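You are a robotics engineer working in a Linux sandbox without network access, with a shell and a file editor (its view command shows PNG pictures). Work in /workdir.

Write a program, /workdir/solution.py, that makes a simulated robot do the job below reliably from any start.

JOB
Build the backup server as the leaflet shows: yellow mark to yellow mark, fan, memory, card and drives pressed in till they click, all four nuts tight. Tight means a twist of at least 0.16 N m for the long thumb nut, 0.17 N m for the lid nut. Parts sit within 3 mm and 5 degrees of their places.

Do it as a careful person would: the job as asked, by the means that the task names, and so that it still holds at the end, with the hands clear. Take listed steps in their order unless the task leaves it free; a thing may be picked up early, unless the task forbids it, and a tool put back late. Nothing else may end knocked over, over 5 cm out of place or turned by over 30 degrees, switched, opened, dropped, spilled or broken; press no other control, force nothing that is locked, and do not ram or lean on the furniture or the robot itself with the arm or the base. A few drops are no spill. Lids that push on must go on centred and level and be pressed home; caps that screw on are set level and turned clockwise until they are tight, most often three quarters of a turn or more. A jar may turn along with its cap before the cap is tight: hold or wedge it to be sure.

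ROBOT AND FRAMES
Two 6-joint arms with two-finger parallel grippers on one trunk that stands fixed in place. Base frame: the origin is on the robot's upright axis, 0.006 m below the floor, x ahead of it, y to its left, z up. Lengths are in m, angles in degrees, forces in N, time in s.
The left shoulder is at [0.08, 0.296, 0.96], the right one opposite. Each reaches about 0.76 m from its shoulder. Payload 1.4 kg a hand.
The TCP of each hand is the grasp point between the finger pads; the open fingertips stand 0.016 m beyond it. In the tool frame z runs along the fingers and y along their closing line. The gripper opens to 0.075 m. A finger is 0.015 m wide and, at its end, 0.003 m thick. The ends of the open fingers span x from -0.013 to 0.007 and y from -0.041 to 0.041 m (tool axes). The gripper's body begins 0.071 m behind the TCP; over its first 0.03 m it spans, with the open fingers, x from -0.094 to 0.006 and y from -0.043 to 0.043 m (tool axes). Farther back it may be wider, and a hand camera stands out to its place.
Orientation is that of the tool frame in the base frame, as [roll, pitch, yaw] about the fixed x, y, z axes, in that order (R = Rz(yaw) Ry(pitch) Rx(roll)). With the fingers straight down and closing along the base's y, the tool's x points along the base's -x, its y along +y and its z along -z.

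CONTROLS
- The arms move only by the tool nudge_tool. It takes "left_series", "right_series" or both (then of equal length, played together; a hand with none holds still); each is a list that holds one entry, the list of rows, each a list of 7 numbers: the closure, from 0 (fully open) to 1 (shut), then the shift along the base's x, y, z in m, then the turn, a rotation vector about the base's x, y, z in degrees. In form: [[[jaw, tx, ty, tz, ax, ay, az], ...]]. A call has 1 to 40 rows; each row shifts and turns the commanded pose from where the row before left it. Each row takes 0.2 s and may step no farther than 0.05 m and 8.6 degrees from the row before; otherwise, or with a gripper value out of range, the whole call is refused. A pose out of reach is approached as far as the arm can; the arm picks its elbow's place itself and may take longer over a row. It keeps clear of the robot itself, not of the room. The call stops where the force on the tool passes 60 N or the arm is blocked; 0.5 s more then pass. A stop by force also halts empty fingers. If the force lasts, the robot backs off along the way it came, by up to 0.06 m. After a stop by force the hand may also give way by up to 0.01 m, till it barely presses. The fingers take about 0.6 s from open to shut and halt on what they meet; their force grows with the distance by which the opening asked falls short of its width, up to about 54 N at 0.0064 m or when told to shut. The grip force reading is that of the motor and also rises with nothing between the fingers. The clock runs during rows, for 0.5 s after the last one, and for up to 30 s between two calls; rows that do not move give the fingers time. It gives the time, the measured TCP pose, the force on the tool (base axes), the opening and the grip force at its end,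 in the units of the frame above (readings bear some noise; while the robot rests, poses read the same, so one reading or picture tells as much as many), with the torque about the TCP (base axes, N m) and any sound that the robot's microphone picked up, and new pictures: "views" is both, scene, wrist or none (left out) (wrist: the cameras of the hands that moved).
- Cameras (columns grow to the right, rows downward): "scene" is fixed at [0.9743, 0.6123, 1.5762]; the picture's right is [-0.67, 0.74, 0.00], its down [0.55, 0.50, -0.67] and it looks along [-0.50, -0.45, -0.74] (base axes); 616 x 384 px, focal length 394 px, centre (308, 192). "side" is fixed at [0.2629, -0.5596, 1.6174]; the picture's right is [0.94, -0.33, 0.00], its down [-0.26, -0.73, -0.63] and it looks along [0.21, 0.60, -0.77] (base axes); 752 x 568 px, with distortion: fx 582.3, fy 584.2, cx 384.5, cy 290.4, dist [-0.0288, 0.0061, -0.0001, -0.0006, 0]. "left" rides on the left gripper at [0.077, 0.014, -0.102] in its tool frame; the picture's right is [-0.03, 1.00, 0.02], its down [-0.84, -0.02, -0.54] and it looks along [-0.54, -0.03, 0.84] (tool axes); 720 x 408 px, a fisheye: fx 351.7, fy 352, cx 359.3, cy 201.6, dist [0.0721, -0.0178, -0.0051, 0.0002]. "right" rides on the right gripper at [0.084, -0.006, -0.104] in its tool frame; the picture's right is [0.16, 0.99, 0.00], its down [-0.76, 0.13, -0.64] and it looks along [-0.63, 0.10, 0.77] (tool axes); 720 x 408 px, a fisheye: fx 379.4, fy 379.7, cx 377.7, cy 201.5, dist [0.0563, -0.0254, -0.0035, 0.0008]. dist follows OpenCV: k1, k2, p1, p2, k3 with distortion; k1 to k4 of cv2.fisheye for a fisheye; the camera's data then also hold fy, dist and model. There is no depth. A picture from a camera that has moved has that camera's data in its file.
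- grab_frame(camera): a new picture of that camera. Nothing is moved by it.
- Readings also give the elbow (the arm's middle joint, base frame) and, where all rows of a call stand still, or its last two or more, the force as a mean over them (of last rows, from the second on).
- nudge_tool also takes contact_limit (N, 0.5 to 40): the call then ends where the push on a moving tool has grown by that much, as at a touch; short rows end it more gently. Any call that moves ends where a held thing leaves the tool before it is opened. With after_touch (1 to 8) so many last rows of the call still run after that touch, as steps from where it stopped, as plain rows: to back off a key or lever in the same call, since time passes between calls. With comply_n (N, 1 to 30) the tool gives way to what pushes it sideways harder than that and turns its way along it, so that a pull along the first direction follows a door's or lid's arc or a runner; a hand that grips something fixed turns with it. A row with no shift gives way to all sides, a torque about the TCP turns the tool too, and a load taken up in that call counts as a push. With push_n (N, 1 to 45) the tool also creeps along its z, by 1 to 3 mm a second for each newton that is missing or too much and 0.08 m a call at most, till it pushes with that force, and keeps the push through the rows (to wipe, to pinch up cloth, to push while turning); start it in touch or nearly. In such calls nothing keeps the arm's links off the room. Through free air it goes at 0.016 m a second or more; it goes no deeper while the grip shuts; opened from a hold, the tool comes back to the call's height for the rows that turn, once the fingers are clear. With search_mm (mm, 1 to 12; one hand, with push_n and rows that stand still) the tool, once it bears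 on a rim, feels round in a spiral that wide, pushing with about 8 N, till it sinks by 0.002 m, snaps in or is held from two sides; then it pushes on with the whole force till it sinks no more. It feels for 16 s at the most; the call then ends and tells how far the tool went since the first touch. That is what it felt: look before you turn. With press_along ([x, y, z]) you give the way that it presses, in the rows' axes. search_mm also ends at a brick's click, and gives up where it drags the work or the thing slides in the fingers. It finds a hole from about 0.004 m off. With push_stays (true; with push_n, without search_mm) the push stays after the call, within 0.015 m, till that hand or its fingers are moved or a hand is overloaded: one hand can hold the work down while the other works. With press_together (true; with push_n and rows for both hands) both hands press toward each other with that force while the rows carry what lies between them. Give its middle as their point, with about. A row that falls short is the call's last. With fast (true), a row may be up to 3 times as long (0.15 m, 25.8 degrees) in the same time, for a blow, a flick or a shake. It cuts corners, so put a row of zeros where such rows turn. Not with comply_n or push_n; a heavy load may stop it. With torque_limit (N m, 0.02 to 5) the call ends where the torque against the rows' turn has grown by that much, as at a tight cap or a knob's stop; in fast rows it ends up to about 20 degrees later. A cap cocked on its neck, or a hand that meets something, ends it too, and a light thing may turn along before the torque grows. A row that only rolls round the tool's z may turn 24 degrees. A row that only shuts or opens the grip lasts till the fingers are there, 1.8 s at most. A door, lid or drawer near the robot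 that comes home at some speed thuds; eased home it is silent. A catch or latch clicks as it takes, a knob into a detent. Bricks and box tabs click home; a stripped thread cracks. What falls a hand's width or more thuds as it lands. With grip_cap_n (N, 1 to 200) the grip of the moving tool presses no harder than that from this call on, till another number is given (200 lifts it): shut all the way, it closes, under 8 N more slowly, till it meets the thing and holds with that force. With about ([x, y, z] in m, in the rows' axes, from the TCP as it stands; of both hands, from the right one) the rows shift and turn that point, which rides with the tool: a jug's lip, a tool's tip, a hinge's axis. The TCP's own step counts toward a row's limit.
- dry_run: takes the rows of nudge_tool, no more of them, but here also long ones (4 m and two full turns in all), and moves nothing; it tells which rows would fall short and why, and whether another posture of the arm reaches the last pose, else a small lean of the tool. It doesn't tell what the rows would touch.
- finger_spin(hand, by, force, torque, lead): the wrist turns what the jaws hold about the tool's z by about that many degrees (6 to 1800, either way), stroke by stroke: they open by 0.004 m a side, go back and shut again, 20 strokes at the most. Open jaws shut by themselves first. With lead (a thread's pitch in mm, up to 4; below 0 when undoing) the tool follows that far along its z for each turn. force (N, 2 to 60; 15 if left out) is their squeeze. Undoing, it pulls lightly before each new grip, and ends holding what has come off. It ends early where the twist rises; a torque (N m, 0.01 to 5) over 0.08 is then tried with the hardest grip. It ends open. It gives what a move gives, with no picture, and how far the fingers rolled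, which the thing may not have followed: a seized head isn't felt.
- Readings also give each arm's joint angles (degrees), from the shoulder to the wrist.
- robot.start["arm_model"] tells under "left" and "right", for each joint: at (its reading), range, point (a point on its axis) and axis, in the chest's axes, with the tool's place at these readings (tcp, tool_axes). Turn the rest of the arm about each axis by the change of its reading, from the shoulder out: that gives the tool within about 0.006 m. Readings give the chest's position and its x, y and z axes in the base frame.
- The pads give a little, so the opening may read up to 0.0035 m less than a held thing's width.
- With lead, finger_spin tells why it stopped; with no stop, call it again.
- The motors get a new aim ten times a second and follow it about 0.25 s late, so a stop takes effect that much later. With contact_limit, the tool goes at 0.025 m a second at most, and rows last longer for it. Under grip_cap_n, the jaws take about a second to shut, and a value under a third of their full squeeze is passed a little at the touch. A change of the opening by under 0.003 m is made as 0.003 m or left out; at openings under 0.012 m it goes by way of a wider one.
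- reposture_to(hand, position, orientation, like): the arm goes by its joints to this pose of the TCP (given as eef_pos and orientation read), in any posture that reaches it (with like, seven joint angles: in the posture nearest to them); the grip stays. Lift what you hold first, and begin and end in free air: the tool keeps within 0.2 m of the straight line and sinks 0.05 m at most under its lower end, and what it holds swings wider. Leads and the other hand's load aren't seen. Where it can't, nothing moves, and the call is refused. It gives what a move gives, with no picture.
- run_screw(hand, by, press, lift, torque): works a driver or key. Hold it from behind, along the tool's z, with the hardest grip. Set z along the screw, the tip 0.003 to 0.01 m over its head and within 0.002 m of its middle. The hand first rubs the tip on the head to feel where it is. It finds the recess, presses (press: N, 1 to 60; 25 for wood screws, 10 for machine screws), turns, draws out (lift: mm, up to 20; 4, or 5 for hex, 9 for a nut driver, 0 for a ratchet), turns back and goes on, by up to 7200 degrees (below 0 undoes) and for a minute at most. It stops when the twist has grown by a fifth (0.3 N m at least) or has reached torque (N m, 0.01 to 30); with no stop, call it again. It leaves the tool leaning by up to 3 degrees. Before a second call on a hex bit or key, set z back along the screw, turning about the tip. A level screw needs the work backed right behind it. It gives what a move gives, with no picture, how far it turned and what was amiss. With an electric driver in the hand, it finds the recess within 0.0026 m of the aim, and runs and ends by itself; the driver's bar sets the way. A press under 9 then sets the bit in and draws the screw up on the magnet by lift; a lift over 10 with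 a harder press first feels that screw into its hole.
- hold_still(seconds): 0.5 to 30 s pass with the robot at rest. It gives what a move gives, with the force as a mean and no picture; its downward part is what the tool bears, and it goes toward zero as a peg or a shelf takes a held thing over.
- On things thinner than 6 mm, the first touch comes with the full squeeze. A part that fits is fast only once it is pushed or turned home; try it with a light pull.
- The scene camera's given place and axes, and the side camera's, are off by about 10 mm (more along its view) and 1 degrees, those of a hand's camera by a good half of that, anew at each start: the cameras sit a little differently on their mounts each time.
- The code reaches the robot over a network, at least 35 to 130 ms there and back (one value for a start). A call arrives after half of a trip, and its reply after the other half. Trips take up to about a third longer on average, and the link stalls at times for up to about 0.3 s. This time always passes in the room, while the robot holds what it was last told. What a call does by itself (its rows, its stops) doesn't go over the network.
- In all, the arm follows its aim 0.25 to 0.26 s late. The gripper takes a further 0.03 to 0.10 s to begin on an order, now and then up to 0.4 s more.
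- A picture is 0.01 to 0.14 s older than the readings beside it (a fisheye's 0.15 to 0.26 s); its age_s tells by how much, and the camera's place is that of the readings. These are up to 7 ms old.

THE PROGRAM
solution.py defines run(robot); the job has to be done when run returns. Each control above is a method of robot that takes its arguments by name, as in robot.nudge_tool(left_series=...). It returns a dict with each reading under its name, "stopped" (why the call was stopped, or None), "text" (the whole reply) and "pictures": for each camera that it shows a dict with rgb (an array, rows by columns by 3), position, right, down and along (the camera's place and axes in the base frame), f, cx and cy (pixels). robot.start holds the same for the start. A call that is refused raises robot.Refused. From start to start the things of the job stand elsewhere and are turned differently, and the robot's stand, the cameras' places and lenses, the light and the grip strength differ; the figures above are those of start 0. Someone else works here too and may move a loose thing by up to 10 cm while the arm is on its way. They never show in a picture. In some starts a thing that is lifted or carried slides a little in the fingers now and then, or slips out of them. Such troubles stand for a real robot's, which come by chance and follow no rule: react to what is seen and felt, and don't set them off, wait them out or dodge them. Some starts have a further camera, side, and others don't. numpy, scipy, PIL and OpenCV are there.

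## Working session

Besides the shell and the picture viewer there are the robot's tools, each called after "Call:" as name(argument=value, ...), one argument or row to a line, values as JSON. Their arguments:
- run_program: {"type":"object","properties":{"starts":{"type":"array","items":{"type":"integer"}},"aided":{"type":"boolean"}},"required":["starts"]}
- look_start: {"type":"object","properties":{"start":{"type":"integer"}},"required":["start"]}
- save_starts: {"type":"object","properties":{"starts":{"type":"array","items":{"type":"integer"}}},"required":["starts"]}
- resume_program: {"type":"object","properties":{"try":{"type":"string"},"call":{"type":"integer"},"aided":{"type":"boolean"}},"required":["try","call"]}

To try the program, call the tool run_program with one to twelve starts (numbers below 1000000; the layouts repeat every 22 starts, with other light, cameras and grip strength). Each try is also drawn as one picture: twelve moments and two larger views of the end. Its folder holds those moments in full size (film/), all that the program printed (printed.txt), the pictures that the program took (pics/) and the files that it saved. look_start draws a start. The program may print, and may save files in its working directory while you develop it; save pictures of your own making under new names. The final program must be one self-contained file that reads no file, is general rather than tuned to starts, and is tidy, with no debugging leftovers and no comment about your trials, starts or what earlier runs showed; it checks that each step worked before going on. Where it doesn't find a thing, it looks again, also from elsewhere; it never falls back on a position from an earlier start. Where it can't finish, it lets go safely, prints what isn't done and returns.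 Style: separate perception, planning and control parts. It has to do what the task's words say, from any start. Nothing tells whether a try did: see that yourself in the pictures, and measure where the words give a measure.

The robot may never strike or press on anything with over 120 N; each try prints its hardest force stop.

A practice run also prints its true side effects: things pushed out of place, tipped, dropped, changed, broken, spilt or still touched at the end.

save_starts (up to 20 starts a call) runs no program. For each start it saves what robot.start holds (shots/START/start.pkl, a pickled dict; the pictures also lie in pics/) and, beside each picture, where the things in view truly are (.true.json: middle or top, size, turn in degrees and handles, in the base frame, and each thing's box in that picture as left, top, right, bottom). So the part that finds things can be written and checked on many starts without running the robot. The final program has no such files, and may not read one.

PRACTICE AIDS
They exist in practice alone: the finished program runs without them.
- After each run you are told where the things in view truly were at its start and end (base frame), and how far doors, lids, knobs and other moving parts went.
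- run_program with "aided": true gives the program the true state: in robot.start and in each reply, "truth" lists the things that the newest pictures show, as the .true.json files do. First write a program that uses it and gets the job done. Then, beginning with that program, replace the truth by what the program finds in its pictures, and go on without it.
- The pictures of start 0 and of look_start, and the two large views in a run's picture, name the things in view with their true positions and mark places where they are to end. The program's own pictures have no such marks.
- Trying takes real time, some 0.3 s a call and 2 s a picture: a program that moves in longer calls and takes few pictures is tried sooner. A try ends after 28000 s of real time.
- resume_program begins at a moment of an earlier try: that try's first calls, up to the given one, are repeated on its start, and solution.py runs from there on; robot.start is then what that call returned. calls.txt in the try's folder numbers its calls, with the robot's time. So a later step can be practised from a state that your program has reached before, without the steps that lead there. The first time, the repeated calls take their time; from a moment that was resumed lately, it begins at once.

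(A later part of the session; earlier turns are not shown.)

```bash
cd /workdir; cat src/c_view.py src/d_belief.py
```

```text
# =============================================================================
# Perception: pictures, and models fitted to their edges
# =============================================================================

# Brightness, red against green and yellow against blue, from red, green and blue.
OPPONENT = np.array([(0.577, 0.577, 0.577), (1.4, -1.4, 0), (0.8, 0.8, -1.6)], np.float32)
FICKLE = np.isin(np.arange(len(PALETTE)), (STEEL, FINGER, ROOM))

Body = namedtuple('Body', 'model pose scale')
Outline = namedtuple('Outline', 'points pixels across colours share')
Fit = namedtuple('Fit', 'pose information score share count')


class View:
    """One picture of a hand camera, with its fisheye lens. Bodies are given in the camera's axes."""

    def __init__(self, picture):
        self.rgb = picture['rgb']
        self.size = np.array(self.rgb.shape[1::-1])
        self.focal = np.array([picture['f'], picture.get('fy', picture['f'])])
        self.centre = np.array([picture['cx'], picture['cy']]) - 0.5
        self.angles = np.linspace(0, 1.45, 200)
        terms = sum(k * self.angles ** (2 * n + 2) for n, k in enumerate(picture['dist'][:4]))
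        self.radii = np.maximum.accumulate(self.angles * (1 + terms))
        self.image = cv2.transform(cv2.GaussianBlur(self.rgb.astype(np.float32), (0, 0), 0.7), OPPONENT)

    def project(self, points):
        off = norm(points[..., :2]) + 1e-12
        radius = np.interp(np.arctan2(off, points[..., 2]), self.angles, self.radii)
        return self.centre + self.focal * points[..., :2] * (radius / off)[..., None]

    def rays(self, pixels):
        flat = (pixels - self.centre) / self.focal
        radius = norm(flat) + 1e-12
        angle = np.interp(radius, self.radii, self.angles)
        return np.concatenate([flat * (np.sin(angle) / radius)[..., None], np.cos(angle)[..., None]], -1)

    def inside(self, pixels, margin=2):
        framed = ((pixels > margin) & (pixels < self.size - 1 - margin)).all(-1)
        return framed & (norm(pixels - self.centre) < 355 - margin)

    def flow(self, points, origin):
        """How the points' pixels move (2 x 6 each) with a step about the origin."""
        slopes = (self.project(points[:, None] + 1e-5 * np.eye(3)) - self.project(points)[:, None]) / 1e-5
        return slopes.swapaxes(1, 2) @ lever(points - origin)

    def grid(self, stride):
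        columns, rows = np.meshgrid(*(np.arange(stride / 2 - 0.5, n, stride) for n in self.size))
        return np.stack([columns, rows], -1)

    def covered(self, bodies, stride=6):
        """A mask of the pixels that show the bodies or lie right beside them."""
        grid = self.grid(stride)
        hit = np.isfinite(cast(bodies, self.rays(grid.reshape(-1, 2)))[0]).reshape(grid.shape[:2])
        return cv2.resize(hit.astype(np.float32), tuple(self.size)) > 0.1


def sample(image, pixels, outside=None):
    """The image's values at pixels (rows by columns by 2), interpolated."""
    border = dict(borderMode=cv2.BORDER_REPLICATE) if outside is None else dict(borderValue=(outside,) * 4)
    return cv2.remap(image, pixels.astype(np.float32, copy=False), None, cv2.INTER_LINEAR, **border)


def cast(bodies, rays):
    """Depth, colour, body and solid that each ray from the origin meets first."""
    depth, colour = np.full(len(rays), np.inf), np.full(len(rays), ROOM)
    owner, solid = np.full(len(rays), -1), np.zeros(len(rays), int)
    for index, (model, pose, scale) in enumerate(bodies):
        middle = carry(pose, model.middle * scale)
        near = np.flatnonzero(middle @ middle - np.maximum(rays @ middle, 0) ** 2 < (model.radius * scale) ** 2)
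        if len(near):
            reach, which = model.cast(-pose[:3, 3] @ pose[:3, :3] / scale, rays[near] @ pose[:3, :3])
            first = reach * scale < depth[near]
            near, which = near[first], which[first]
            depth[near], colour[near], owner[near], solid[near] = reach[first] * scale, model.colours[which], index, which
    return depth, colour, owner, solid


def outline(view, body, others, most, offsets, margin=4):
    """Points on the body's visible edges, and the colours that belong at these pixel offsets across them."""
    model, pose, scale = body
    eye = -pose[:3, 3] @ pose[:3, :3] / scale
    facing = np.einsum('nfk,nk->nf', model.normals, eye - model.points) > 0
    chosen = np.flatnonzero(facing[:, 0] != facing[:, 1])
    inside = view.inside(view.project(carry(pose, model.points[chosen] * scale)), margin)
    chosen = chosen[inside][:most]
    points = carry(pose, model.points[chosen] * scale)
    pixels = view.project(points)
    across = unit(view.project(points + 1e-4 * model.tangents[chosen] @ pose[:3, :3].T) - pixels)[:, ::-1] * (1, -1)
    steps = np.outer(offsets, (-1, 1))
    rays = view.rays(pixels + steps[:, :, None, None] * across)
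    depth, colour, owner, solid = (a.reshape(rays.shape[:3]) for a in cast([body] + others, rays.reshape(-1, 3)))
    own = ((owner[0] == 0) & (solid[0] == model.owners[chosen])).any(0)
    hidden = (depth[0] < norm(points) - 8 * MM) & ((owner[0] != 0) | (solid[0] != model.owners[chosen]))
    shown = own & ~hidden.any(0) & (colour[0, 0] != colour[0, 1])
    share = inside.mean() * (1 - (hidden & (owner[0] != 0)).any(0).sum() / max(len(chosen), 1))
    return Outline(model.points[chosen][shown] * scale, pixels[shown], across[shown], colour[:, :, shown], share)


def expected_change(colours):
    """The direction in which the colour changes across edges, and where it can't be told."""
    change = (PALETTE[colours[1]] - PALETTE[colours[0]]) @ OPPONENT.T
    return unit(change), FICKLE[colours].any(0) | (norm(change) < 45)


def likeness(image, pixels, reach, colours):
    """How much the image looks like the expected edges (0 to 1), for each row of trial pixels."""
    change = sample(image, pixels + reach, np.nan) - sample(image, pixels - reach, np.nan)
    direction, unknown = expected_change(colours)
    size = np.sqrt(np.einsum('tnk,tnk->tn', change, change))
    along = np.where(unknown, 0.85 * size, np.einsum('tnk,nk->tn', change, direction))
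    agreement = np.nan_to_num(np.maximum(along / (size + 8), 0), nan=0.5)
    return np.square(agreement) @ balance(colours)


def balance(colours):
    """Weights for edge points, summing to 1, that let the rarer pairs of colours count for more."""
    pair = colours.min(0) * len(PALETTE) + colours.max(0)
    weights = (colours[0] != colours[1]) / np.sqrt(np.bincount(pair)[pair] + 0.05 * len(pair))
    return (weights / (weights.sum() + 1e-9)).astype(np.float32)


def rough_fit(view, body, others, hand, covariance):
    """The pose, within its doubt, at which the body's edges look best, found by narrowing random trials."""
    offsets = (1.5, 2.5, 4, 6.5, 10)
    edges = outline(view, body, others, 260, offsets, margin=-25)
    if len(edges.pixels) < 12:
        return body.pose
    root = np.linalg.cholesky(covariance)
    flow = view.flow(carry(body.pose, edges.points), body.pose[:3, 3]).reshape(-1, 6) @ root
    spreads, modes = np.linalg.svd(flow / np.sqrt(len(edges.pixels)), full_matrices=False)[1:]
    if spreads[0] < 1.5:
        return body.pose
    flow = (modes @ flow.T).astype(np.float32)
    random = np.random.default_rng(0)
    best = np.zeros((1, 6))
    first = np.searchsorted(offsets[:-1], min(spreads[0] / 2, edges.pixels.std(0).max() / 2))
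    for level in [*range(first, -1, -1), 0]:
        scatter = np.minimum(1.0, offsets[level] / spreads) if len(best) > 1 else 1.3
        count = int(np.clip(np.prod(1 + spreads / offsets[level]) * 25, 200, 3000)) if len(best) == 1 else 300
        trials = np.vstack([best, np.resize(best, (count, 6)) + scatter * random.standard_normal((count, 6))])
        pixels = edges.pixels.astype(np.float32) + (trials.astype(np.float32) @ flow).reshape(len(trials), -1, 2)
        reach = (offsets[level] * edges.across).astype(np.float32)
        scores = likeness(hand, pixels, reach, edges.colours[level]) - 0.002 * np.square(trials).sum(1)
        best = trials[np.argsort(-scores)[:15]]
    return stepped(body.pose, root @ (best[0] @ modes))


def nearest_edges(view, edges, reach):
    """For each outline point the offset (px) of the likeliest edge across it, and whether there is one."""
    steps = np.arange(-reach - 2, reach + 3.0)
    lines = edges.pixels[:, None] + edges.across[:, None] * steps[:, None]
    along = 1.5 * edges.across[:, None, ::-1] * (1, -1)
    profiles = sum(sample(view.image, lines + k * along) for k in (-1, 0, 1)) / 3
    slopes = (profiles[:, 2:] - profiles[:, :-2]) / 2
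    direction, unknown = expected_change(edges.colours[0])
    size = norm(slopes)
    before, here, after = size[:, :-2], size[:, 1:-1], size[:, 2:]
    fitting = unknown[:, None] | (np.einsum('nsk,nk->ns', slopes[:, 1:-1], direction) > 0.3 * here)
    merit = ((here >= after) & (here > before) & (here > 2.5) & fitting) * np.sqrt(here)
    best = np.arange(len(size)), (merit * np.exp(-np.square(steps[2:-2] / reach))).argmax(1)
    fraction = 0.5 * (before - after)[best] / ((before + after - 2 * here)[best] - 1e-9)
    lighter = slopes[:, 1:-1, 0][best] / (here[best] + 1e-9)
    return steps[2:-2][best[1]] + np.clip(fraction, -0.5, 0.5), merit[best] > 0, lighter


def fine_fit(view, body, others, expected, covariance):
    """Draws the body onto the nearest edges. A seventh unknown takes up the glow of light into dark."""
    pose, glow = body.pose, 0.0
    prior = np.diag(np.full(7, 1 / 0.25 ** 2))
    prior[:6, :6] = inverse(covariance)
    for reach in 4, 2:
        edges = outline(view, body._replace(pose=pose), others, 500, (1.2, 2.5))
        clean = (edges.colours[0] == edges.colours[1]).all(0)
        if clean.sum() < 12:
            return Fit(pose, np.zeros((6, 6)), 0.0, 0.0, 0)
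        edges = Outline(*(a[clean] for a in edges[:3]), edges.colours[:, :, clean], edges.share)
        offsets, found, lighter = nearest_edges(view, edges, reach)
        slopes = np.einsum('nk,nkj->nj', edges.across, view.flow(carry(pose, edges.points), pose[:3, 3]))
        slopes = np.c_[slopes, lighter]
        so_far, step = np.r_[step_between(expected, pose), 0], np.r_[np.zeros(6), glow]
        for tolerance in np.geomspace(reach * 0.6, 0.8, 6):
            misses = offsets - slopes @ step
            weights = found / np.square(1 + np.square(misses / tolerance)) * min(1, 80 / len(found)) / 0.45 ** 2
            information = slopes.T @ (slopes * weights[:, None])
            step += np.linalg.solve(information + prior, slopes.T @ (weights * misses) - prior @ (so_far + step))
        pose, glow = stepped(pose, step), step[6]
    information = information[:6, :6] - np.outer(information[:6, 6], information[6, :6]) / (information + prior)[6, 6]
    score = (found & (abs(offsets - slopes @ step) < 1.1)) @ balance(edges.colours[0])
    return Fit(pose, information, float(score), edges.share, len(found))


# =============================================================================
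# Perception: what is believed of the arms and the things, and how surely
# =============================================================================

class Belief:
    """An extended Kalman filter over unknowns that each take up their share of a step."""

    def __init__(self):
        self.covariance = np.zeros((0, 0))
        self.unknowns = []

    def __len__(self):
        return len(self.covariance)

    def add(self, unknown, covariance):
        slots = slice(len(self), len(self) + len(covariance))
        self.covariance = np.pad(self.covariance, (0, len(covariance)))
        self.covariance[slots, slots] = covariance
        self.unknowns.append(unknown)
        return slots

    def move(self, step):
        for unknown in self.unknowns:
            unknown.move(step[unknown.slots])

    def doubt(self, slopes):
        return slopes @ self.covariance @ slopes.T

    def fuse(self, measure, information, rounds=1):
        """Takes in a measurement; `measure()` gives what is unexplained of it, and its slopes."""
        done = np.zeros(len(self))
        for _ in range(rounds):
            miss, slopes = measure()
            trust = information @ inverse(np.eye(len(miss)) + self.doubt(slopes) @ information)
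            gain = self.covariance @ slopes.T @ trust
            step = gain @ (miss + slopes @ done)
            self.move(step - done)
            done = step
        self.covariance -= gain @ (slopes @ self.covariance)
        self.covariance = (self.covariance + self.covariance.T) / 2

    def restate(self, slots, slopes, covariance):
        """Makes the error in these slots the given mix of all errors, plus a new one."""
        self.covariance[slots] = slopes @ self.covariance
        self.covariance[:, slots] = self.covariance @ slopes.T
        self.covariance[slots, slots] += covariance


class Numbers:
    """Plain unknown numbers."""

    def __init__(self, belief, values, deviations):
        self.values = np.array(values, float)
        self.slots = belief.add(self, np.diag(np.square(deviations)))

    def move(self, step):
        self.values = self.values + step


class Node:
    """An unknown pose that rides on its parent."""

    def __init__(self, belief, parent, local, covariance):
        self.belief, self.parent, self.local = belief, parent, local
        self.slots = belief.add(self, covariance)

    def move(self, step):
        self.local = stepped(self.local, step)

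    @property
    def base(self):
        return self.parent.pose if self.parent else np.eye(4)

    @property
    def pose(self):
        return self.base @ self.local

    def slopes(self, point):
        """How a point riding on this node shifts and turns (base axes) with each unknown."""
        slopes = self.parent.slopes(point) if self.parent else np.zeros((6, len(self.belief)))
        slopes[:, self.slots] = np.vstack([lever(point - self.pose[:3, 3]), np.eye(6)[3:]]) @ step_axes(self.base)
        return slopes

    def ride_on(self, parent, covariance):
        """Goes over to another parent where it is, give or take the covariance (that parent's axes)."""
        pose = self.pose
        slopes = step_axes(parent.pose).T @ (self.slopes(pose[:3, 3]) - parent.slopes(pose[:3, 3]))
        self.belief.restate(self.slots, slopes, covariance)
        self.parent, self.local = parent, inverse(parent.pose) @ pose

    def put(self, parent, pose, covariance):
        """Forgets what was known, and starts from this pose."""
        self.belief.restate(self.slots, np.zeros((6, len(self.belief))), covariance)
        self.parent, self.local = parent, inverse(parent.pose) @ pose

    def loosen(self, covariance):
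        self.belief.covariance[self.slots, self.slots] += covariance


UPPER_ARM, FOREARM, WRIST = 0.264, float(np.hypot(0.245, 0.06)), 0.074
LINKS = (shift(), Z), (shift(0.02), Y), (shift(z=UPPER_ARM), Y), (shift(z=FOREARM), Y), (shift(z=WRIST), X), (shift(), Z)
FLANGE_TO_TOOL = np.array([0.044, 0, 0.1662])
JOINT_LOW = np.array([-100, -60, 8, -74, -88, -117.5])
JOINT_HIGH = np.array([100, 115, 150, 101.5, 88, 117.5])


class Linkage:
    """An arm's joints: the angles that the motors read, and by how much the true ones differ."""

    def __init__(self, belief, side):
        self.belief = belief
        self.root = np.array([0.06, 0.3 * side, 0.9599])
        self.offsets = Numbers(belief, np.zeros(6), [1.2, 1.5, 1.5, 2.5, 2.5, 2.5])
        self.sag = Numbers(belief, np.zeros(6), [0, 1.5, 1.5, 2, 2, 2])
        self.read(np.zeros(6))

    def read(self, angles):
        self.angles = angles
        self.levers = self.weight_levers(angles)
        self.known = None, None

    def forward(self, angles):
        """The tool's pose at these angles (or at each row of them), and each joint's place and axis."""
        pose, joints = shift(*self.root), []
        for (link, axis), angle in zip(LINKS, angles.T):
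            pose = pose @ link @ turn(axis, angle)
            joints.append((pose[..., :3, 3], pose[..., :3, :3] @ axis))
        return pose @ shift(*FLANGE_TO_TOOL), np.array(joints)

    def backward(self, poses):
        """The angles for a pose, or for each of many; the elbow's goes below 0 where it is out of reach."""
        axes = poses[..., :3, :3]
        x, y, z = np.moveaxis(poses[..., :3, 3] - axes @ FLANGE_TO_TOOL - self.root, -1, 0)
        swing = np.arctan2(y, x)
        outward = np.cos(swing) * axes[..., 0, 2] + np.sin(swing) * axes[..., 1, 2]
        sideways = np.cos(swing)[..., None] * axes[..., 1, :] - np.sin(swing)[..., None] * axes[..., 0, :]
        pitch = np.arctan2(outward, axes[..., 2, 2]) % (2 * np.pi)
        out, up = np.hypot(x, y) - 0.02 - WRIST * np.sin(pitch), z - WRIST * np.cos(pitch)
        cosine = (out ** 2 + up ** 2 - UPPER_ARM ** 2 - FOREARM ** 2) / (2 * UPPER_ARM * FOREARM)
        elbow = np.arccos(np.clip(cosine, -1, 1))
        shoulder = np.arctan2(out, up) - np.arctan2(FOREARM * np.sin(elbow), UPPER_ARM + FOREARM * np.cos(elbow))
        return np.degrees(np.stack([swing, shoulder, elbow - np.maximum(cosine - 1, 0), pitch - shoulder - elbow,
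                                    -np.arcsin(np.clip(sideways[..., 2], -1, 1)),
                                    np.arctan2(sideways[..., 0], sideways[..., 1])], -1))

    @staticmethod
    def weight_levers(angles):
        """The lever (m) of the hand's weight about each joint, less its usual one."""
        _, shoulder, elbow, wrist, lean, roll = np.moveaxis(np.radians(angles), -1, 0)
        hand = (WRIST + 0.08 * np.cos(lean)) * np.sin(shoulder + elbow + wrist)
        forearm = FOREARM * np.sin(shoulder + elbow) + 0.6 * hand
        whole = UPPER_ARM * np.sin(shoulder) + 0.7 * forearm
        return np.stack([0 * roll, whole - 0.35, forearm - 0.25, hand, -0.08 * np.sin(lean), 0 * roll], -1)

    def angles_for(self, poses):
        """The readings at which the tool truly has these poses."""
        angles = self.backward(poses) - self.offsets.values
        return angles - self.sag.values * self.weight_levers(angles)

    def pose_at(self, angles):
        return self.forward(angles + self.offsets.values + self.sag.values * self.weight_levers(angles))[0]

    def chain(self):
        angles = self.angles + self.offsets.values + self.sag.values * self.levers
        if not np.array_equal(angles, self.known[0]):
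            self.known = angles, self.forward(angles)
        return self.known[1]

    @property
    def pose(self):
        return self.chain()[0]

    def twists(self, point):
        """How a point riding on the tool shifts and turns for a degree of each joint."""
        places, axes = self.chain()[1].swapaxes(0, 1)
        return np.radians(np.c_[np.cross(axes, point - places), axes].T)

    def slopes(self, point):
        slopes = np.zeros((6, len(self.belief)))
        slopes[:, self.offsets.slots] = self.twists(point)
        slopes[:, self.sag.slots] = slopes[:, self.offsets.slots] * self.levers
        return slopes


def read_pose(reply, name):
    roll, pitch, yaw = reply[name + '_orientation']
    return shift(*reply[name + '_eef_pos']) @ turn(Z, yaw) @ turn(Y, pitch) @ turn(X, roll)


class Arm:
    """One arm: its linkage, the tool with its play, and the camera on it."""

    PLAY = np.array([0.16, 0.07, 0.07, 0.12, 0.14, 0.14])

    def __init__(self, belief, name, start):
        self.belief, self.name = belief, name
        self.side = 1 if name == 'left' else -1
        self.linkage = Linkage(belief, self.side)
        self.tool = Node(belief, self.linkage, np.eye(4), doubt(0, 0))
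        picture, camera = start['pictures'][name], np.eye(4)
        u, _, v = np.linalg.svd(np.array([picture['right'], picture['down'], picture['along']]).T)
        camera[:3, :3], camera[:3, 3] = u @ v, picture['position']
        mount = inverse(read_pose(start, name)) @ camera
        self.camera = Node(belief, self.tool, mount, step_axes(mount) @ doubt((4, 4, 8), 0.5) @ step_axes(mount).T)
        self.reading, self.load = np.eye(4), None
        self.read(start)

    def read(self, reply):
        """Takes new readings. The farther the arm has gone, the less is left known of its play."""
        reading = read_pose(reply, self.name)
        step = step_between(self.reading, reading)
        self.reading, self.opening = reading, reply[self.name + '_grip_width']
        self.force = np.array(reply[self.name + '_ft_force'])
        self.linkage.read(self.linkage.backward(reading))
        travel = norm(step[:3]) + 0.15 * norm(step[3:])
        kept = np.exp(-travel / 0.06)
        twists = step_axes(self.linkage.pose).T @ self.linkage.twists(reading[:3, 3]) * self.PLAY
        fresh = (1 - kept ** 2) * (twists @ twists.T + doubt(0.4, 0)) + min(1, travel / MM) * doubt(0.25, 0.1)
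        self.belief.restate(self.tool.slots, kept * np.eye(len(self.belief))[self.tool.slots], fresh)
        self.tool.local = stepped(np.eye(4), kept * step_between(np.eye(4), self.tool.local))

    def body(self):
        return Body(hand_model(self.side, round(self.opening / MM)), self.tool.pose, 1.0)


class Thing(Node):
    """A thing on the table, in a hand or in the server."""

    def __init__(self, belief, kind, size):
        super().__init__(belief, None, np.eye(4), doubt(0, 0))
        self.kind, self.size = kind, size

    @property
    def found(self):
        return self.parent is not None

    @property
    def scale(self):
        return self.size.values[0]

    @property
    def middle(self):
        return carry(self.pose, self.kind.model.middle * self.scale)

    def body(self):
        return Body(self.kind.model, self.pose, self.scale)
```

```bash
cd /workdir; cat src/e_scene.py src/h_paths.py
```

```text
# =============================================================================
# Perception: keeping track of the scene
# =============================================================================

TABLE_TOP = Model([box((150, 1100), 900, (-30, 0), TABLE)], spacing=500)
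PART_KINDS = (PROCESSOR, SINK, THUMB_NUT, THUMB_NUT, FAN, MEMORY, MEMORY, CARD, DRIVE, DRIVE, LID, LID_NUT, LID_NUT)


class Scene:
    """The arms, the table and the things of the job, kept up to date from readings and pictures."""

    def __init__(self, start):
        self.belief = Belief()
        self.arms = [Arm(self.belief, name, start) for name in ('left', 'right')]
        self.size = Numbers(self.belief, [1.0], [0.045])
        self.table = Node(self.belief, None, shift(z=0.74), doubt((0, 0, 12), 0))
        self.frame = Thing(self.belief, FRAME, self.size)
        self.board = Thing(self.belief, PARTS_BOARD, self.size)
        self.parts = [Thing(self.belief, kind, self.size) for kind in PART_KINDS]
        self.things = [self.frame, self.board] + self.parts
        self.fixtures = []

    @property
    def scale(self):
        return self.size.values[0]

    def other(self, arm):
        return self.arms[arm is self.arms[0]]

    def bodies(self, without=()):
        """The table and what is known to be on it or in the hands."""
        things = [thing for thing in self.things if thing.found and thing not in without]
        return [thing.body() for thing in things] + self.fixed_bodies() + [Body(TABLE_TOP, self.table.pose, 1.0)]

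    def fixed_bodies(self):
        return [body._replace(pose=self.table.pose @ body.pose) for body in self.fixtures]

    def seat_pose(self, seat):
        return self.frame.pose @ shift(*np.array(seat.place) * MM * self.scale)


class Sight:
    """A picture just taken by an arm's camera, to be compared with the scene."""

    def __init__(self, scene, arm, picture):
        self.scene, self.arm, self.view = scene, arm, View(picture)

    def as_seen(self, bodies):
        to_camera = inverse(self.arm.camera.pose)
        return [body._replace(pose=to_camera @ body.pose) for body in bodies]

    @cached_property
    def past_hands(self):
        """The picture, blanked where the hands are in the way."""
        hands = self.as_seen([arm.body() for arm in self.scene.arms])
        return np.where(self.view.covered(hands)[..., None], np.float32(np.nan), self.view.image)

    def relative(self, node, scaled):
        """A node's pose in the camera's axes, and how its look changes with each unknown."""
        camera, origin = self.arm.camera, node.pose[:3, 3]
        pose = inverse(camera.pose) @ node.pose
        slopes = step_axes(camera.pose).T @ (node.slopes(origin) - camera.slopes(origin))
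        if scaled:
            slopes[:3, self.scene.size.slots] = -pose[:3, 3:] / self.scene.scale
        return pose, slopes

    def believe(self, node, fit, error, scaled=True):
        """Takes a fit into the belief; the error is that of the model."""
        scale = self.scene.scale

        def measure():
            pose, slopes = self.relative(node, scaled)
            pose[:3, 3] *= scale / self.scene.scale if scaled else 1
            return step_between(pose, fit.pose), slopes

        information = fit.information @ inverse(np.eye(6) + error @ fit.information)
        self.scene.belief.fuse(measure, information, rounds=3 if norm(measure()[0][:3]) > 4 * MM else 1)

    def fit_fingers(self):
        """Learns how the camera sits on the hand."""
        error = doubt(0.4, 0.15)
        covariance = self.scene.belief.doubt(self.relative(self.arm.tool, False)[1]) + error
        hand, = self.as_seen([self.arm.body()])
        start = rough_fit(self.view, hand, [], self.view.image, covariance)
        fit = fine_fit(self.view, hand._replace(pose=start), [], hand.pose, covariance)
        if fit.score > 0.65:
            self.believe(self.arm.tool, fit, error, scaled=False)
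        return fit

    def fit(self, thing, leeway=None):
        """Looks for a thing near where it is believed to be, or a leeway (its parent's axes) farther."""
        covariance = self.scene.belief.doubt(self.relative(thing, True)[1]) + model_error(thing.kind)
        if leeway is not None:
            axes = step_axes(inverse(self.arm.camera.pose) @ thing.base)
            covariance = covariance + axes @ leeway @ axes.T
        body, *others = self.as_seen([thing.body()] + self.scene.bodies(without=[thing]))
        start = rough_fit(self.view, body, others, self.past_hands, covariance)
        hands = self.as_seen([arm.body() for arm in self.scene.arms])
        return fine_fit(self.view, body._replace(pose=start), others + hands, body.pose, covariance)


def model_error(kind):
    return doubt(0.15, np.degrees(0.2 * MM / kind.model.radius))


# =============================================================================
# Planning: room for the hands, and ways between poses
# =============================================================================

class Setback(Exception):
    """A step has not worked, or can't be done as things stand."""


FULL_OPENING = 0.075
FINGER_REACH = 16 * MM
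NEAR = 0.025
TRUNK = Body(Model([box((-200, 125), 240, (0, 1050), ROOM)], spacing=500), np.eye(4), 1.0)


@lru_cache(maxsize=None)
def hand_spheres(arm, opening):
    """Spheres (x, y, z, radius) that fill the hand at an opening in mm, swollen away from the fingertips."""
    edges = hand_model(arm.side, opening).points / MM
    tips = edges[:, 2] > -8
    rows = [(*point, 0) for point in np.vstack([thinned(edges[tips], 5), thinned(edges[~tips], 12)])]
    filling = ((-5, 3, -5, 3), (-6, 5, -20, 5), (-22, 3, -20, 3), (-5, 9, -36, 8), (-22, 6, -36, 5),
               (-38, 4, -40, 3), (-4, 13, -54, 11), (-20, 13, -56, 9), (-3, 12, -71, 12))
    rows += [(x, a * (y + opening / 2), z, radius) for (x, y, z, radius), a in pairs(filling, SIDES)]
    rows += [(x, y, -82, 12) for x, y in pairs(np.linspace(-85, -2, 6), np.linspace(-34, 34, 5))]
    rows += [(-44, 0, z, radius) for z, radius in ((-120, 48), (-165, 42), (-200, 42))]
    lens = carry(arm.camera.local, [(a * 0.012, 0, -0.014) for a in SIDES]) / MM
    rows += [(*point, 22) for point in lens] + [(x, 0, -120, 20) for x in (20, 50)]
    rows = np.array(rows) * MM
    rows[:, 3] += 0.04 * np.minimum(FINGER_REACH - rows[:, 2], 0.1)
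    return rows


def placed(spheres, poses):
    """The spheres carried to each of the poses."""
    result = np.empty((len(poses),) + spheres.shape, np.float32)
    result[..., :3], result[..., 3] = carry(poses, spheres[:, :3]), spheres[:, 3]
    return result


def skin_spheres(thing, pose=np.eye(4)):
    return np.pad(carry(pose, thing.kind.model.skin * thing.scale), ((0, 0), (0, 1)))


def arm_spheres(arm, angles, opening):
    """Spheres that fill the forearm and the hand with its load, for each row of angles."""
    poses, joints = arm.linkage.forward(angles + arm.linkage.offsets.values)
    shares = np.linspace(0, 1, 6)[:, None]
    forearm = joints[2, 0, :, None] * shares + joints[3, 0, :, None] * (1 - shares)
    spheres = [hand_spheres(arm, round(opening / MM))] + ([skin_spheres(arm.load, arm.load.local)] if arm.load else [])
    return np.concatenate([placed(np.vstack(spheres), arm.linkage.pose_at(angles)),
                           np.pad(forearm, ((0, 0), (0, 0), (0, 1)), constant_values=0.045)], 1)


def gaps(spheres, bodies):
    """For each row of spheres its least gap to the bodies, up to NEAR."""
    flat = spheres.reshape(-1, 4)
    result = np.full(len(flat), NEAR)
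    bottoms = flat[:, 2] - flat[:, 3]
    for model, pose, scale in bodies:
        corners = carry(pose, model.corners * scale)
        low, high = corners.min(0) - NEAR, corners.max(0) + NEAR
        near = np.flatnonzero(bottoms < high[2])
        x, y, _, radii = flat[near].T
        near = near[(x + radii > low[0]) & (x - radii < high[0]) & (y + radii > low[1]) & (y - radii < high[1])]
        if len(near):
            radii = flat[near, 3]
            apart = model.distance(carry(inverse(pose), flat[near, :3]) / scale, (NEAR + radii.max()) / scale)
            result[near] = np.minimum(result[near], apart * scale - radii)
    return result.reshape(spheres.shape[:2]).min(1)


def sphere_gaps(rows, others):
    """For each row of spheres its least gap to the other spheres, up to NEAR."""
    def close_to(spheres, group):
        low, high = (group[:, :3] - group[:, 3:]).min(0), (group[:, :3] + group[:, 3:]).max(0)
        return spheres[(np.maximum(low - spheres[:, :3], spheres[:, :3] - high) < spheres[:, 3:] + NEAR).all(1)]

    result = np.full(len(rows), NEAR)
    for index, row in enumerate(rows):
        mine, theirs = close_to(row, others)[:, None], close_to(others, row)
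        result[index] = (norm(mine[..., :3] - theirs[:, :3]) - mine[..., 3] - theirs[:, 3]).min(initial=NEAR)
    return result


def hand_gaps(arm, poses, openings, bodies):
    """The least gap between the hand and the bodies at each pose, with its opening."""
    openings = np.broadcast_to(np.round(np.minimum(openings, FULL_OPENING) / MM).astype(int), len(poses))
    result = np.zeros(len(poses))
    for opening in np.unique(openings):
        chosen = np.flatnonzero(openings == opening)
        for batch in np.array_split(chosen, 1 + len(chosen) // 400):
            result[batch] = gaps(placed(hand_spheres(arm, opening), poses[batch]), bodies)
    return result


def strain(arm, poses, reserve=1.0):
    """A cost that grows near the joints' limits; it is infinite where less than the reserve is left."""
    angles = arm.linkage.angles_for(poses)
    slack = np.minimum(angles - JOINT_LOW, JOINT_HIGH - angles) / (3, 3, 10, 2.5, 4, 4)
    return np.where(slack.min(-1) >= reserve, np.exp(0.5 - 0.5 * np.maximum(slack, 0)).sum(-1), np.inf)


def outward(arm, point):
    """The level direction from the arm's root to a point."""
    return unit((point - arm.linkage.root) * (1, 1, 0))


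def polar_pose(arm, inward, radius, height, tilt=0, lean=0, roll=0):
    """A tool pose by its bearing and distance from the arm's root, mirrored for the left arm."""
    mirror = -arm.side
    place = shift(*arm.linkage.root[:2], height) @ turn(Z, mirror * inward) @ shift(radius)
    return place @ turn(Y, -tilt) @ turn(X, mirror * lean) @ turn(Z, mirror * roll) @ turn(Y, 180)


def raised(arm, pose, height):
    """The pose that much higher, tilted or drawn in as little as the arm needs to get there."""
    away = outward(arm, pose[:3, 3])
    choices = sorted(pairs((0, 6, -6, 12, -12, 20, -20, 35), (0, 0.015, 0.04, 0.09)), key=lambda c: abs(c[0]) + 400 * c[1])
    for tilt, pull in choices:
        result = shift(*Z * height - away * pull) @ turned_about(pose, pose[:3, 3], np.cross(away, Z), tilt)
        if np.isfinite(strain(arm, result)):
            return result
    return pose


def joint_line(arm, start, end, stride):
    """Angles from start (left out) to end, in steps that move the hand by about the stride."""
    poses = arm.linkage.forward(np.linspace(start, end, 7))[0]
    steps = np.array([step_between(a, b) for a, b in zip(poses, poses[1:])])
    count = int(6 * max(norm(steps[:, :3]).max(), 0.2 * norm(steps[:, 3:]).max()) / stride) + 1
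    return np.linspace(start, end, count + 1)[1:]


def route(scene, arm, goal, opening):
    """Joint angles to pass through, so that the tool comes to the goal without touching anything."""
    if not np.isfinite(strain(arm, goal, 0)):
        raise Setback(f'the {arm.name} arm cannot reach that far')
    other, opening = scene.other(arm), max(opening, arm.opening)
    bodies = scene.bodies(without=[arm.load]) + [TRUNK]
    neighbour = arm_spheres(other, other.linkage.angles[None], other.opening)[0]
    heights = 0.03, 0.06, 0.1, 0.15, 0.21
    sides = [[end] + [raised(arm, end, height) for height in heights] for end in (arm.linkage.pose, goal)]
    stops = arm.linkage.angles_for(np.array(sides[0] + sides[1]))
    first, last = 0, len(sides[0])
    stops[first] = arm.linkage.angles
    drawn_in = (stops[first] + stops[last]) / 2
    drawn_in[1:4] = arm.linkage.angles_for(polar_pose(arm, 0, 0.28, 0.98))[1:4]
    stops = np.vstack([stops, drawn_in])
    places = arm.linkage.pose_at(stops)[:, :3, 3]

    def room(angles):
        spheres = arm_spheres(arm, angles, opening)
        return np.minimum(gaps(spheres, bodies), sphere_gaps(spheres, neighbour))

    at_ends = room(stops[[first, last]])

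    @lru_cache(maxsize=None)
    def shortfall(a, b):
        if a == b:
            return 0.0
        angles = joint_line(arm, stops[a], stops[b], 0.018)
        from_ends = norm(arm.linkage.pose_at(angles)[:, None, :3, 3] - places[[first, last]])
        return (np.minimum(0.02, (at_ends + 0.2 * from_ends).min(1) - 2 * MM) - room(angles)).max()

    ways = [(first, a, via, b, last) for a, b in pairs(range(last), range(last, 2 * last)) for via in (a, 2 * last)]
    ways.sort(key=lambda way: norm(np.diff(places[list(way)], axis=0)).sum())
    for allowance in 0, 0.005, 0.011:
        for way in ways:
            if all(shortfall(way[k], way[k + 1]) <= allowance for k in (0, 3, 1, 2)):
                return stops[list(dict.fromkeys(way))]
    raise Setback(f'the {arm.name} arm finds no free way')
```

```bash
cd /workdir; cat src/i_grasps.py src/j_frame.py src/k_rig.py
```

```text
# =============================================================================
# Planning: grasps
# =============================================================================

# Tool poses in a thing's axes, the widths between the fingers, and how much worse than the best each is.
Grasps = namedtuple('Grasps', 'poses widths costs')
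APPROACH = 0.035
PICK_SPREAD, RELEASE_SPREAD = 0.016, 0.007


@lru_cache(maxsize=None)
def grasps_of(arm, kind, scale):
    """All the ways in which the hand can close on a kind of thing."""
    rows = []
    for (middle, width, line, bites, cost), sign, lean in pairs(kind.pinches, SIDES, range(-180, 180, 10)):
        along = turn(line, lean)[:3, :3] @ (-X if line is Z else -Z)
        for rank, bite in enumerate(bites):
            pose = shift(*np.array(middle) * scale * MM + along * (bite * MM - FINGER_REACH))
            pose[:3, :3] = np.array([np.cross(sign * line, along), sign * line, along]).T
            if sign > 0 or not kind.round:
                rows.append((pose, width * scale * MM, cost + 0.5 * rank))
    poses, widths, costs = map(np.array, zip(*rows))
    body = [Body(kind.model, np.eye(4), scale)]
    free = hand_gaps(arm, poses, widths + 3 * MM, body) > -0.5 * MM
    for back in 0.5 * APPROACH, APPROACH:
        free &= hand_gaps(arm, poses @ shift(z=-back), widths + PICK_SPREAD, body) > 0
    return Grasps(poses[free], widths[free], costs[free])


def holding_costs(arm, poses, openings, bodies, rise, squeeze=0.0):
    """How awkward tool poses (any array of them) are to come to, to close or open at, and to rise from."""
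    costs = strain(arm, poses) + 0.3 * strain(arm, poses @ shift(z=-APPROACH), 0.3) + 0.3 * strain(arm, shift(z=rise) @ poses, 0.3)
    openings = np.broadcast_to(openings, costs.shape)
    for back in 0, 0.7 * APPROACH:
        open_ = np.isfinite(costs)
        gap = hand_gaps(arm, poses[open_] @ shift(z=-back), openings[open_], bodies) + squeeze
        costs[open_] += np.where(gap > 0, np.exp(-np.maximum(gap, 0) / (4 * MM)), np.inf)
    return costs


def slant(poses):
    """How far the fingers are from pointing straight down, in degrees."""
    return np.degrees(np.arccos(np.clip(-poses[..., 2, 2], -1, 1)))


def grasps_for(arm, thing):
    return grasps_of(arm, thing.kind, round(thing.scale * 50) / 50)


def twins_of(thing):
    """The turns that leave a thing as it is; a round one's begin where its y is level."""
    up = thing.pose[2, :3]
    return thing.kind.twins @ turn(Z, heading(up) if thing.kind.round else 0)


def pick_costs(scene, arm, part):
    """For each grasp the cost of taking the part from where it lies, and the tool's pose in the part's axes."""
    grasps, bodies = grasps_for(arm, part), scene.bodies(without=[part])
    costs, poses = np.full(len(grasps.costs), np.inf), grasps.poses.copy()
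    for wedge in 0, 8, -8, 16, -16, 24, -24:
        extra = 0.6 * (wedge / 8) ** 2
        if costs.min() > extra + 1.5:
            pads = shift(z=6 * MM)
            trials = twins_of(part)[:, None] @ grasps.poses @ pads @ turn(X, wedge) @ inverse(pads)
            found = holding_costs(arm, part.pose @ trials, grasps.widths + PICK_SPREAD, bodies, 0.02) + extra
            found += np.square(slant(part.pose @ trials) / 60)
            better = found.min(0) < costs
            costs[better], poses[better] = found.min(0)[better], trials[found.argmin(0), range(len(costs))][better]
    return costs + grasps.costs, poses


def seat_costs(scene, arm, part, seat, poses, widths):
    """For each twin of the part and each grasp the cost of putting the part into the seat."""
    tools = scene.seat_pose(seat) @ part.kind.twins[:, None] @ poses
    bodies = scene.bodies(without=[part])
    costs = holding_costs(arm, tools, widths + RELEASE_SPREAD, bodies, (seat.depth + 10) * MM, 3 * MM)
    return costs + np.square(slant(tools) / 16)


# =============================================================================
# Planning: where the frame has to stand
# =============================================================================

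def footprint_gaps(thing, poses, bodies):
    spheres = skin_spheres(thing)
    low, high = spheres.min(0), spheres.max(0)
    rim = (np.minimum(spheres - low, high - spheres)[:, :2].min(1) < MM) & (spheres[:, 2] < 6 * MM)
    return gaps(placed(spheres[rim], poses), bodies)


def building_costs(scene, poses):
    """How awkward the whole build is with the frame at each of these poses."""
    total = np.zeros(len(poses))
    for seat, part in zip(SEATS, scene.parts):
        best = np.full(len(poses), 25.0)
        for arm in scene.arms:
            grasps = grasps_for(arm, part)
            picks = np.minimum(pick_costs(scene, arm, part)[0], 6) if part.found and not part.kind.round else 0 * grasps.costs
            good = (slant(grasps.poses) < 35) & (grasps.costs < 0.4)
            tools = shift(*np.array(seat.place) * MM * scene.scale) @ part.kind.twins[::3 if part.kind.round else 1, None]
            tools = poses[:, None, None] @ (shift(z=0.02) @ tools @ grasps.poses[good])
            costs = 2 * strain(arm, tools) + np.square(slant(tools) / 16) + picks[good]
            best = np.minimum(best, costs.min((1, 2)))
        total += best
    return total


def frame_way(scene):
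    """Poses through which the frame can slide to where the arms reach its seats best."""
    frame = scene.frame
    fixed = [scene.board.body()] + scene.fixed_bodies()

    def moved(xs, ys, turns):
        steps = np.array([(x, y, 0, 0, 0, np.radians(angle)) for x, y, angle in pairs(xs, ys, turns)])
        poses = np.array([stepped(frame.pose, step) for step in steps])
        return poses, footprint_gaps(frame, poses, fixed), norm(steps * (1, 1, 0, 0, 0, 0.15))

    def first_reached(start, poses, costs):
        needed = min(footprint_gaps(frame, start[None], fixed)[0] - MM, 8 * MM)
        for index in np.argsort(costs):
            if footprint_gaps(frame, between(start, poses[index], 12), fixed).min() > needed:
                return poses[index]
        return start

    poses, room, length = moved(np.arange(-0.04, 0.011, 0.01), np.arange(-0.04, 0.041, 0.01), range(-24, 25, 4))
    freed = first_reached(frame.pose, poses, 0.1 * length - room)
    x, y = frame.pose[:2, 3]
    poses, room, length = moved(np.arange(0.32, 0.57, 0.02) - x, np.arange(-0.16, 0.21, 0.015) - y, range(-42, 43, 6))
    free = (room > 0.01) & (scene.overhang(poses) < 0.02)
    poses, length = poses[free], length[free]
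    return [frame.pose, freed, first_reached(freed, poses, building_costs(scene, poses) + 8 * length)]


def post_grasps(scene, way):
    """For each arm the tool's pose, in the frame's axes, in which it can hold a post all along the way."""
    bodies, options = scene.bodies(without=[scene.frame]), []
    for arm in scene.arms:
        grasps = grasps_for(arm, scene.frame)
        poses = grasps.poses.copy()
        poses[:, :2, 3] *= scene.scale / (round(scene.scale * 50) / 50)
        costs = holding_costs(arm, np.array(way)[:, None] @ poses, 0.04, bodies, 0.03).max(0)
        costs += np.square((slant(poses) - 20) / 35)
        options.append([(costs[k], poses[k]) for k in np.argsort(costs)[:40] if np.isfinite(costs[k])])

    def cost(choice):
        (left_cost, left), (right_cost, right) = choice
        return left_cost + right_cost + 10 * abs((way[0] @ (left + right))[1, 3] / 2 - way[0][1, 3])

    for choice in sorted(pairs(*options), key=cost):
        grasps = {arm: pose for arm, (_, pose) in zip(scene.arms, choice)}
        if norm(step_between(*grasps.values())[:3]) > 0.1:
            left, right = (arm_spheres(arm, arm.linkage.angles_for(way @ pose), 0.04) for arm, pose in grasps.items())
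            if min(sphere_gaps(a[None], b)[0] for a, b in zip(left, right)) >= NEAR:
                return grasps
    raise Setback('the posts of the frame are out of reach')


# =============================================================================
# Control: moving the arms and the fingers
# =============================================================================

MOST_ROWS = 40


class Rig:
    """The robot's controls. Every move is made from where the readings say that the tool is."""

    def __init__(self, robot, scene):
        self.robot, self.scene = robot, scene
        self.closure = {arm: 0.0 for arm in scene.arms}
        self.heard = ''

    def call(self, control, **arguments):
        reply = getattr(self.robot, control)(**arguments)
        for arm in self.scene.arms:
            arm.read(reply)
        return reply

    def play(self, steps, **options):
        """Runs steps (6-vectors) of one arm or of both together; gives the last reply."""
        count = max(len(series) for series in steps.values())
        rows = {arm: np.zeros((count, 7)) for arm in steps}
        for arm, series in steps.items():
            rows[arm][:, 0] = self.closure[arm]
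            rows[arm][:len(series), 1:] = np.asarray(series) * np.repeat([1, 180 / np.pi], 3)
        for start in range(0, count, MOST_ROWS):
            series = {arm.name + '_series': [rows[arm][start:start + MOST_ROWS].tolist()] for arm in steps}
            reply = self.call('nudge_tool', **series, **options)
            if reply['stopped']:
                break
        return reply

    def wait(self, arm, rows=1, **options):
        return self.play({arm: np.zeros((rows, 6))}, **options)

    def open(self, arm, width=FULL_OPENING):
        self.closure[arm] = max(0.0, 1 - width / FULL_OPENING)
        if abs(arm.opening - width) > MM:
            self.wait(arm, 2)

    def shut(self, arm, force):
        self.closure[arm] = 1.0
        self.wait(arm, 3, grip_cap_n=force)

    @staticmethod
    def steps_through(arm, angles):
        poses = [arm.reading, *arm.linkage.forward(angles)[0]]
        return np.array([step_between(a, b) for a, b in zip(poses, poses[1:])])

    def steps_along(self, arm, poses):
        """The steps that take the tool through true poses, as far as the joints go."""
        angles = arm.linkage.angles_for(np.array([arm.tool.pose, *poses]) @ inverse(arm.tool.local))
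        return self.steps_through(arm, np.clip(angles[1:] + arm.linkage.angles - angles[0], JOINT_LOW, JOINT_HIGH))

    def swing(self, ways):
        """Takes one arm or both through joint angles."""
        steps = {}
        for arm, stops in ways.items():
            angles = np.vstack([joint_line(arm, a, b, 0.028) for a, b in zip(stops, stops[1:])])
            whole = self.steps_through(arm, angles)
            shares = np.ones(len(whole), int)
            shares[[0, -1]] = 2
            steps[arm] = np.repeat(whole / shares[:, None], shares, axis=0)
        reply = self.play(steps)
        if reply['stopped']:
            raise Setback(f'a move was stopped: {reply["stopped"]}')

    def travel(self, arm, goal, opening=None):
        """Goes to a pose by a free way; an empty hand can take a new opening as it goes."""
        stops = route(self.scene, arm, goal, opening or 0.0)
        if opening is not None:
            self.closure[arm] = max(0.0, 1 - opening / FULL_OPENING)
        self.swing({arm: stops})

    def line(self, arm, goal, stride=0.01, **options):
        """Goes straight to a pose."""
        step = step_between(arm.tool.pose, goal)
        count = int(max(norm(step[:3]) / stride, norm(step[3:]) / np.radians(6))) + 1
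        return self.play({arm: self.steps_along(arm, between(arm.tool.pose, goal, count))}, **options)

    def settle(self, arm, goal, tolerance=0.5 * MM, tries=6):
        """Goes straight to a pose in free air, and makes up for sag and friction till the readings agree."""
        for attempt in range(tries):
            step = step_between(arm.tool.pose, goal)
            if norm(step * (1, 1, 0.5, 0.06, 0.06, 0.06)) < tolerance:
                break
            self.line(arm, goal)
```

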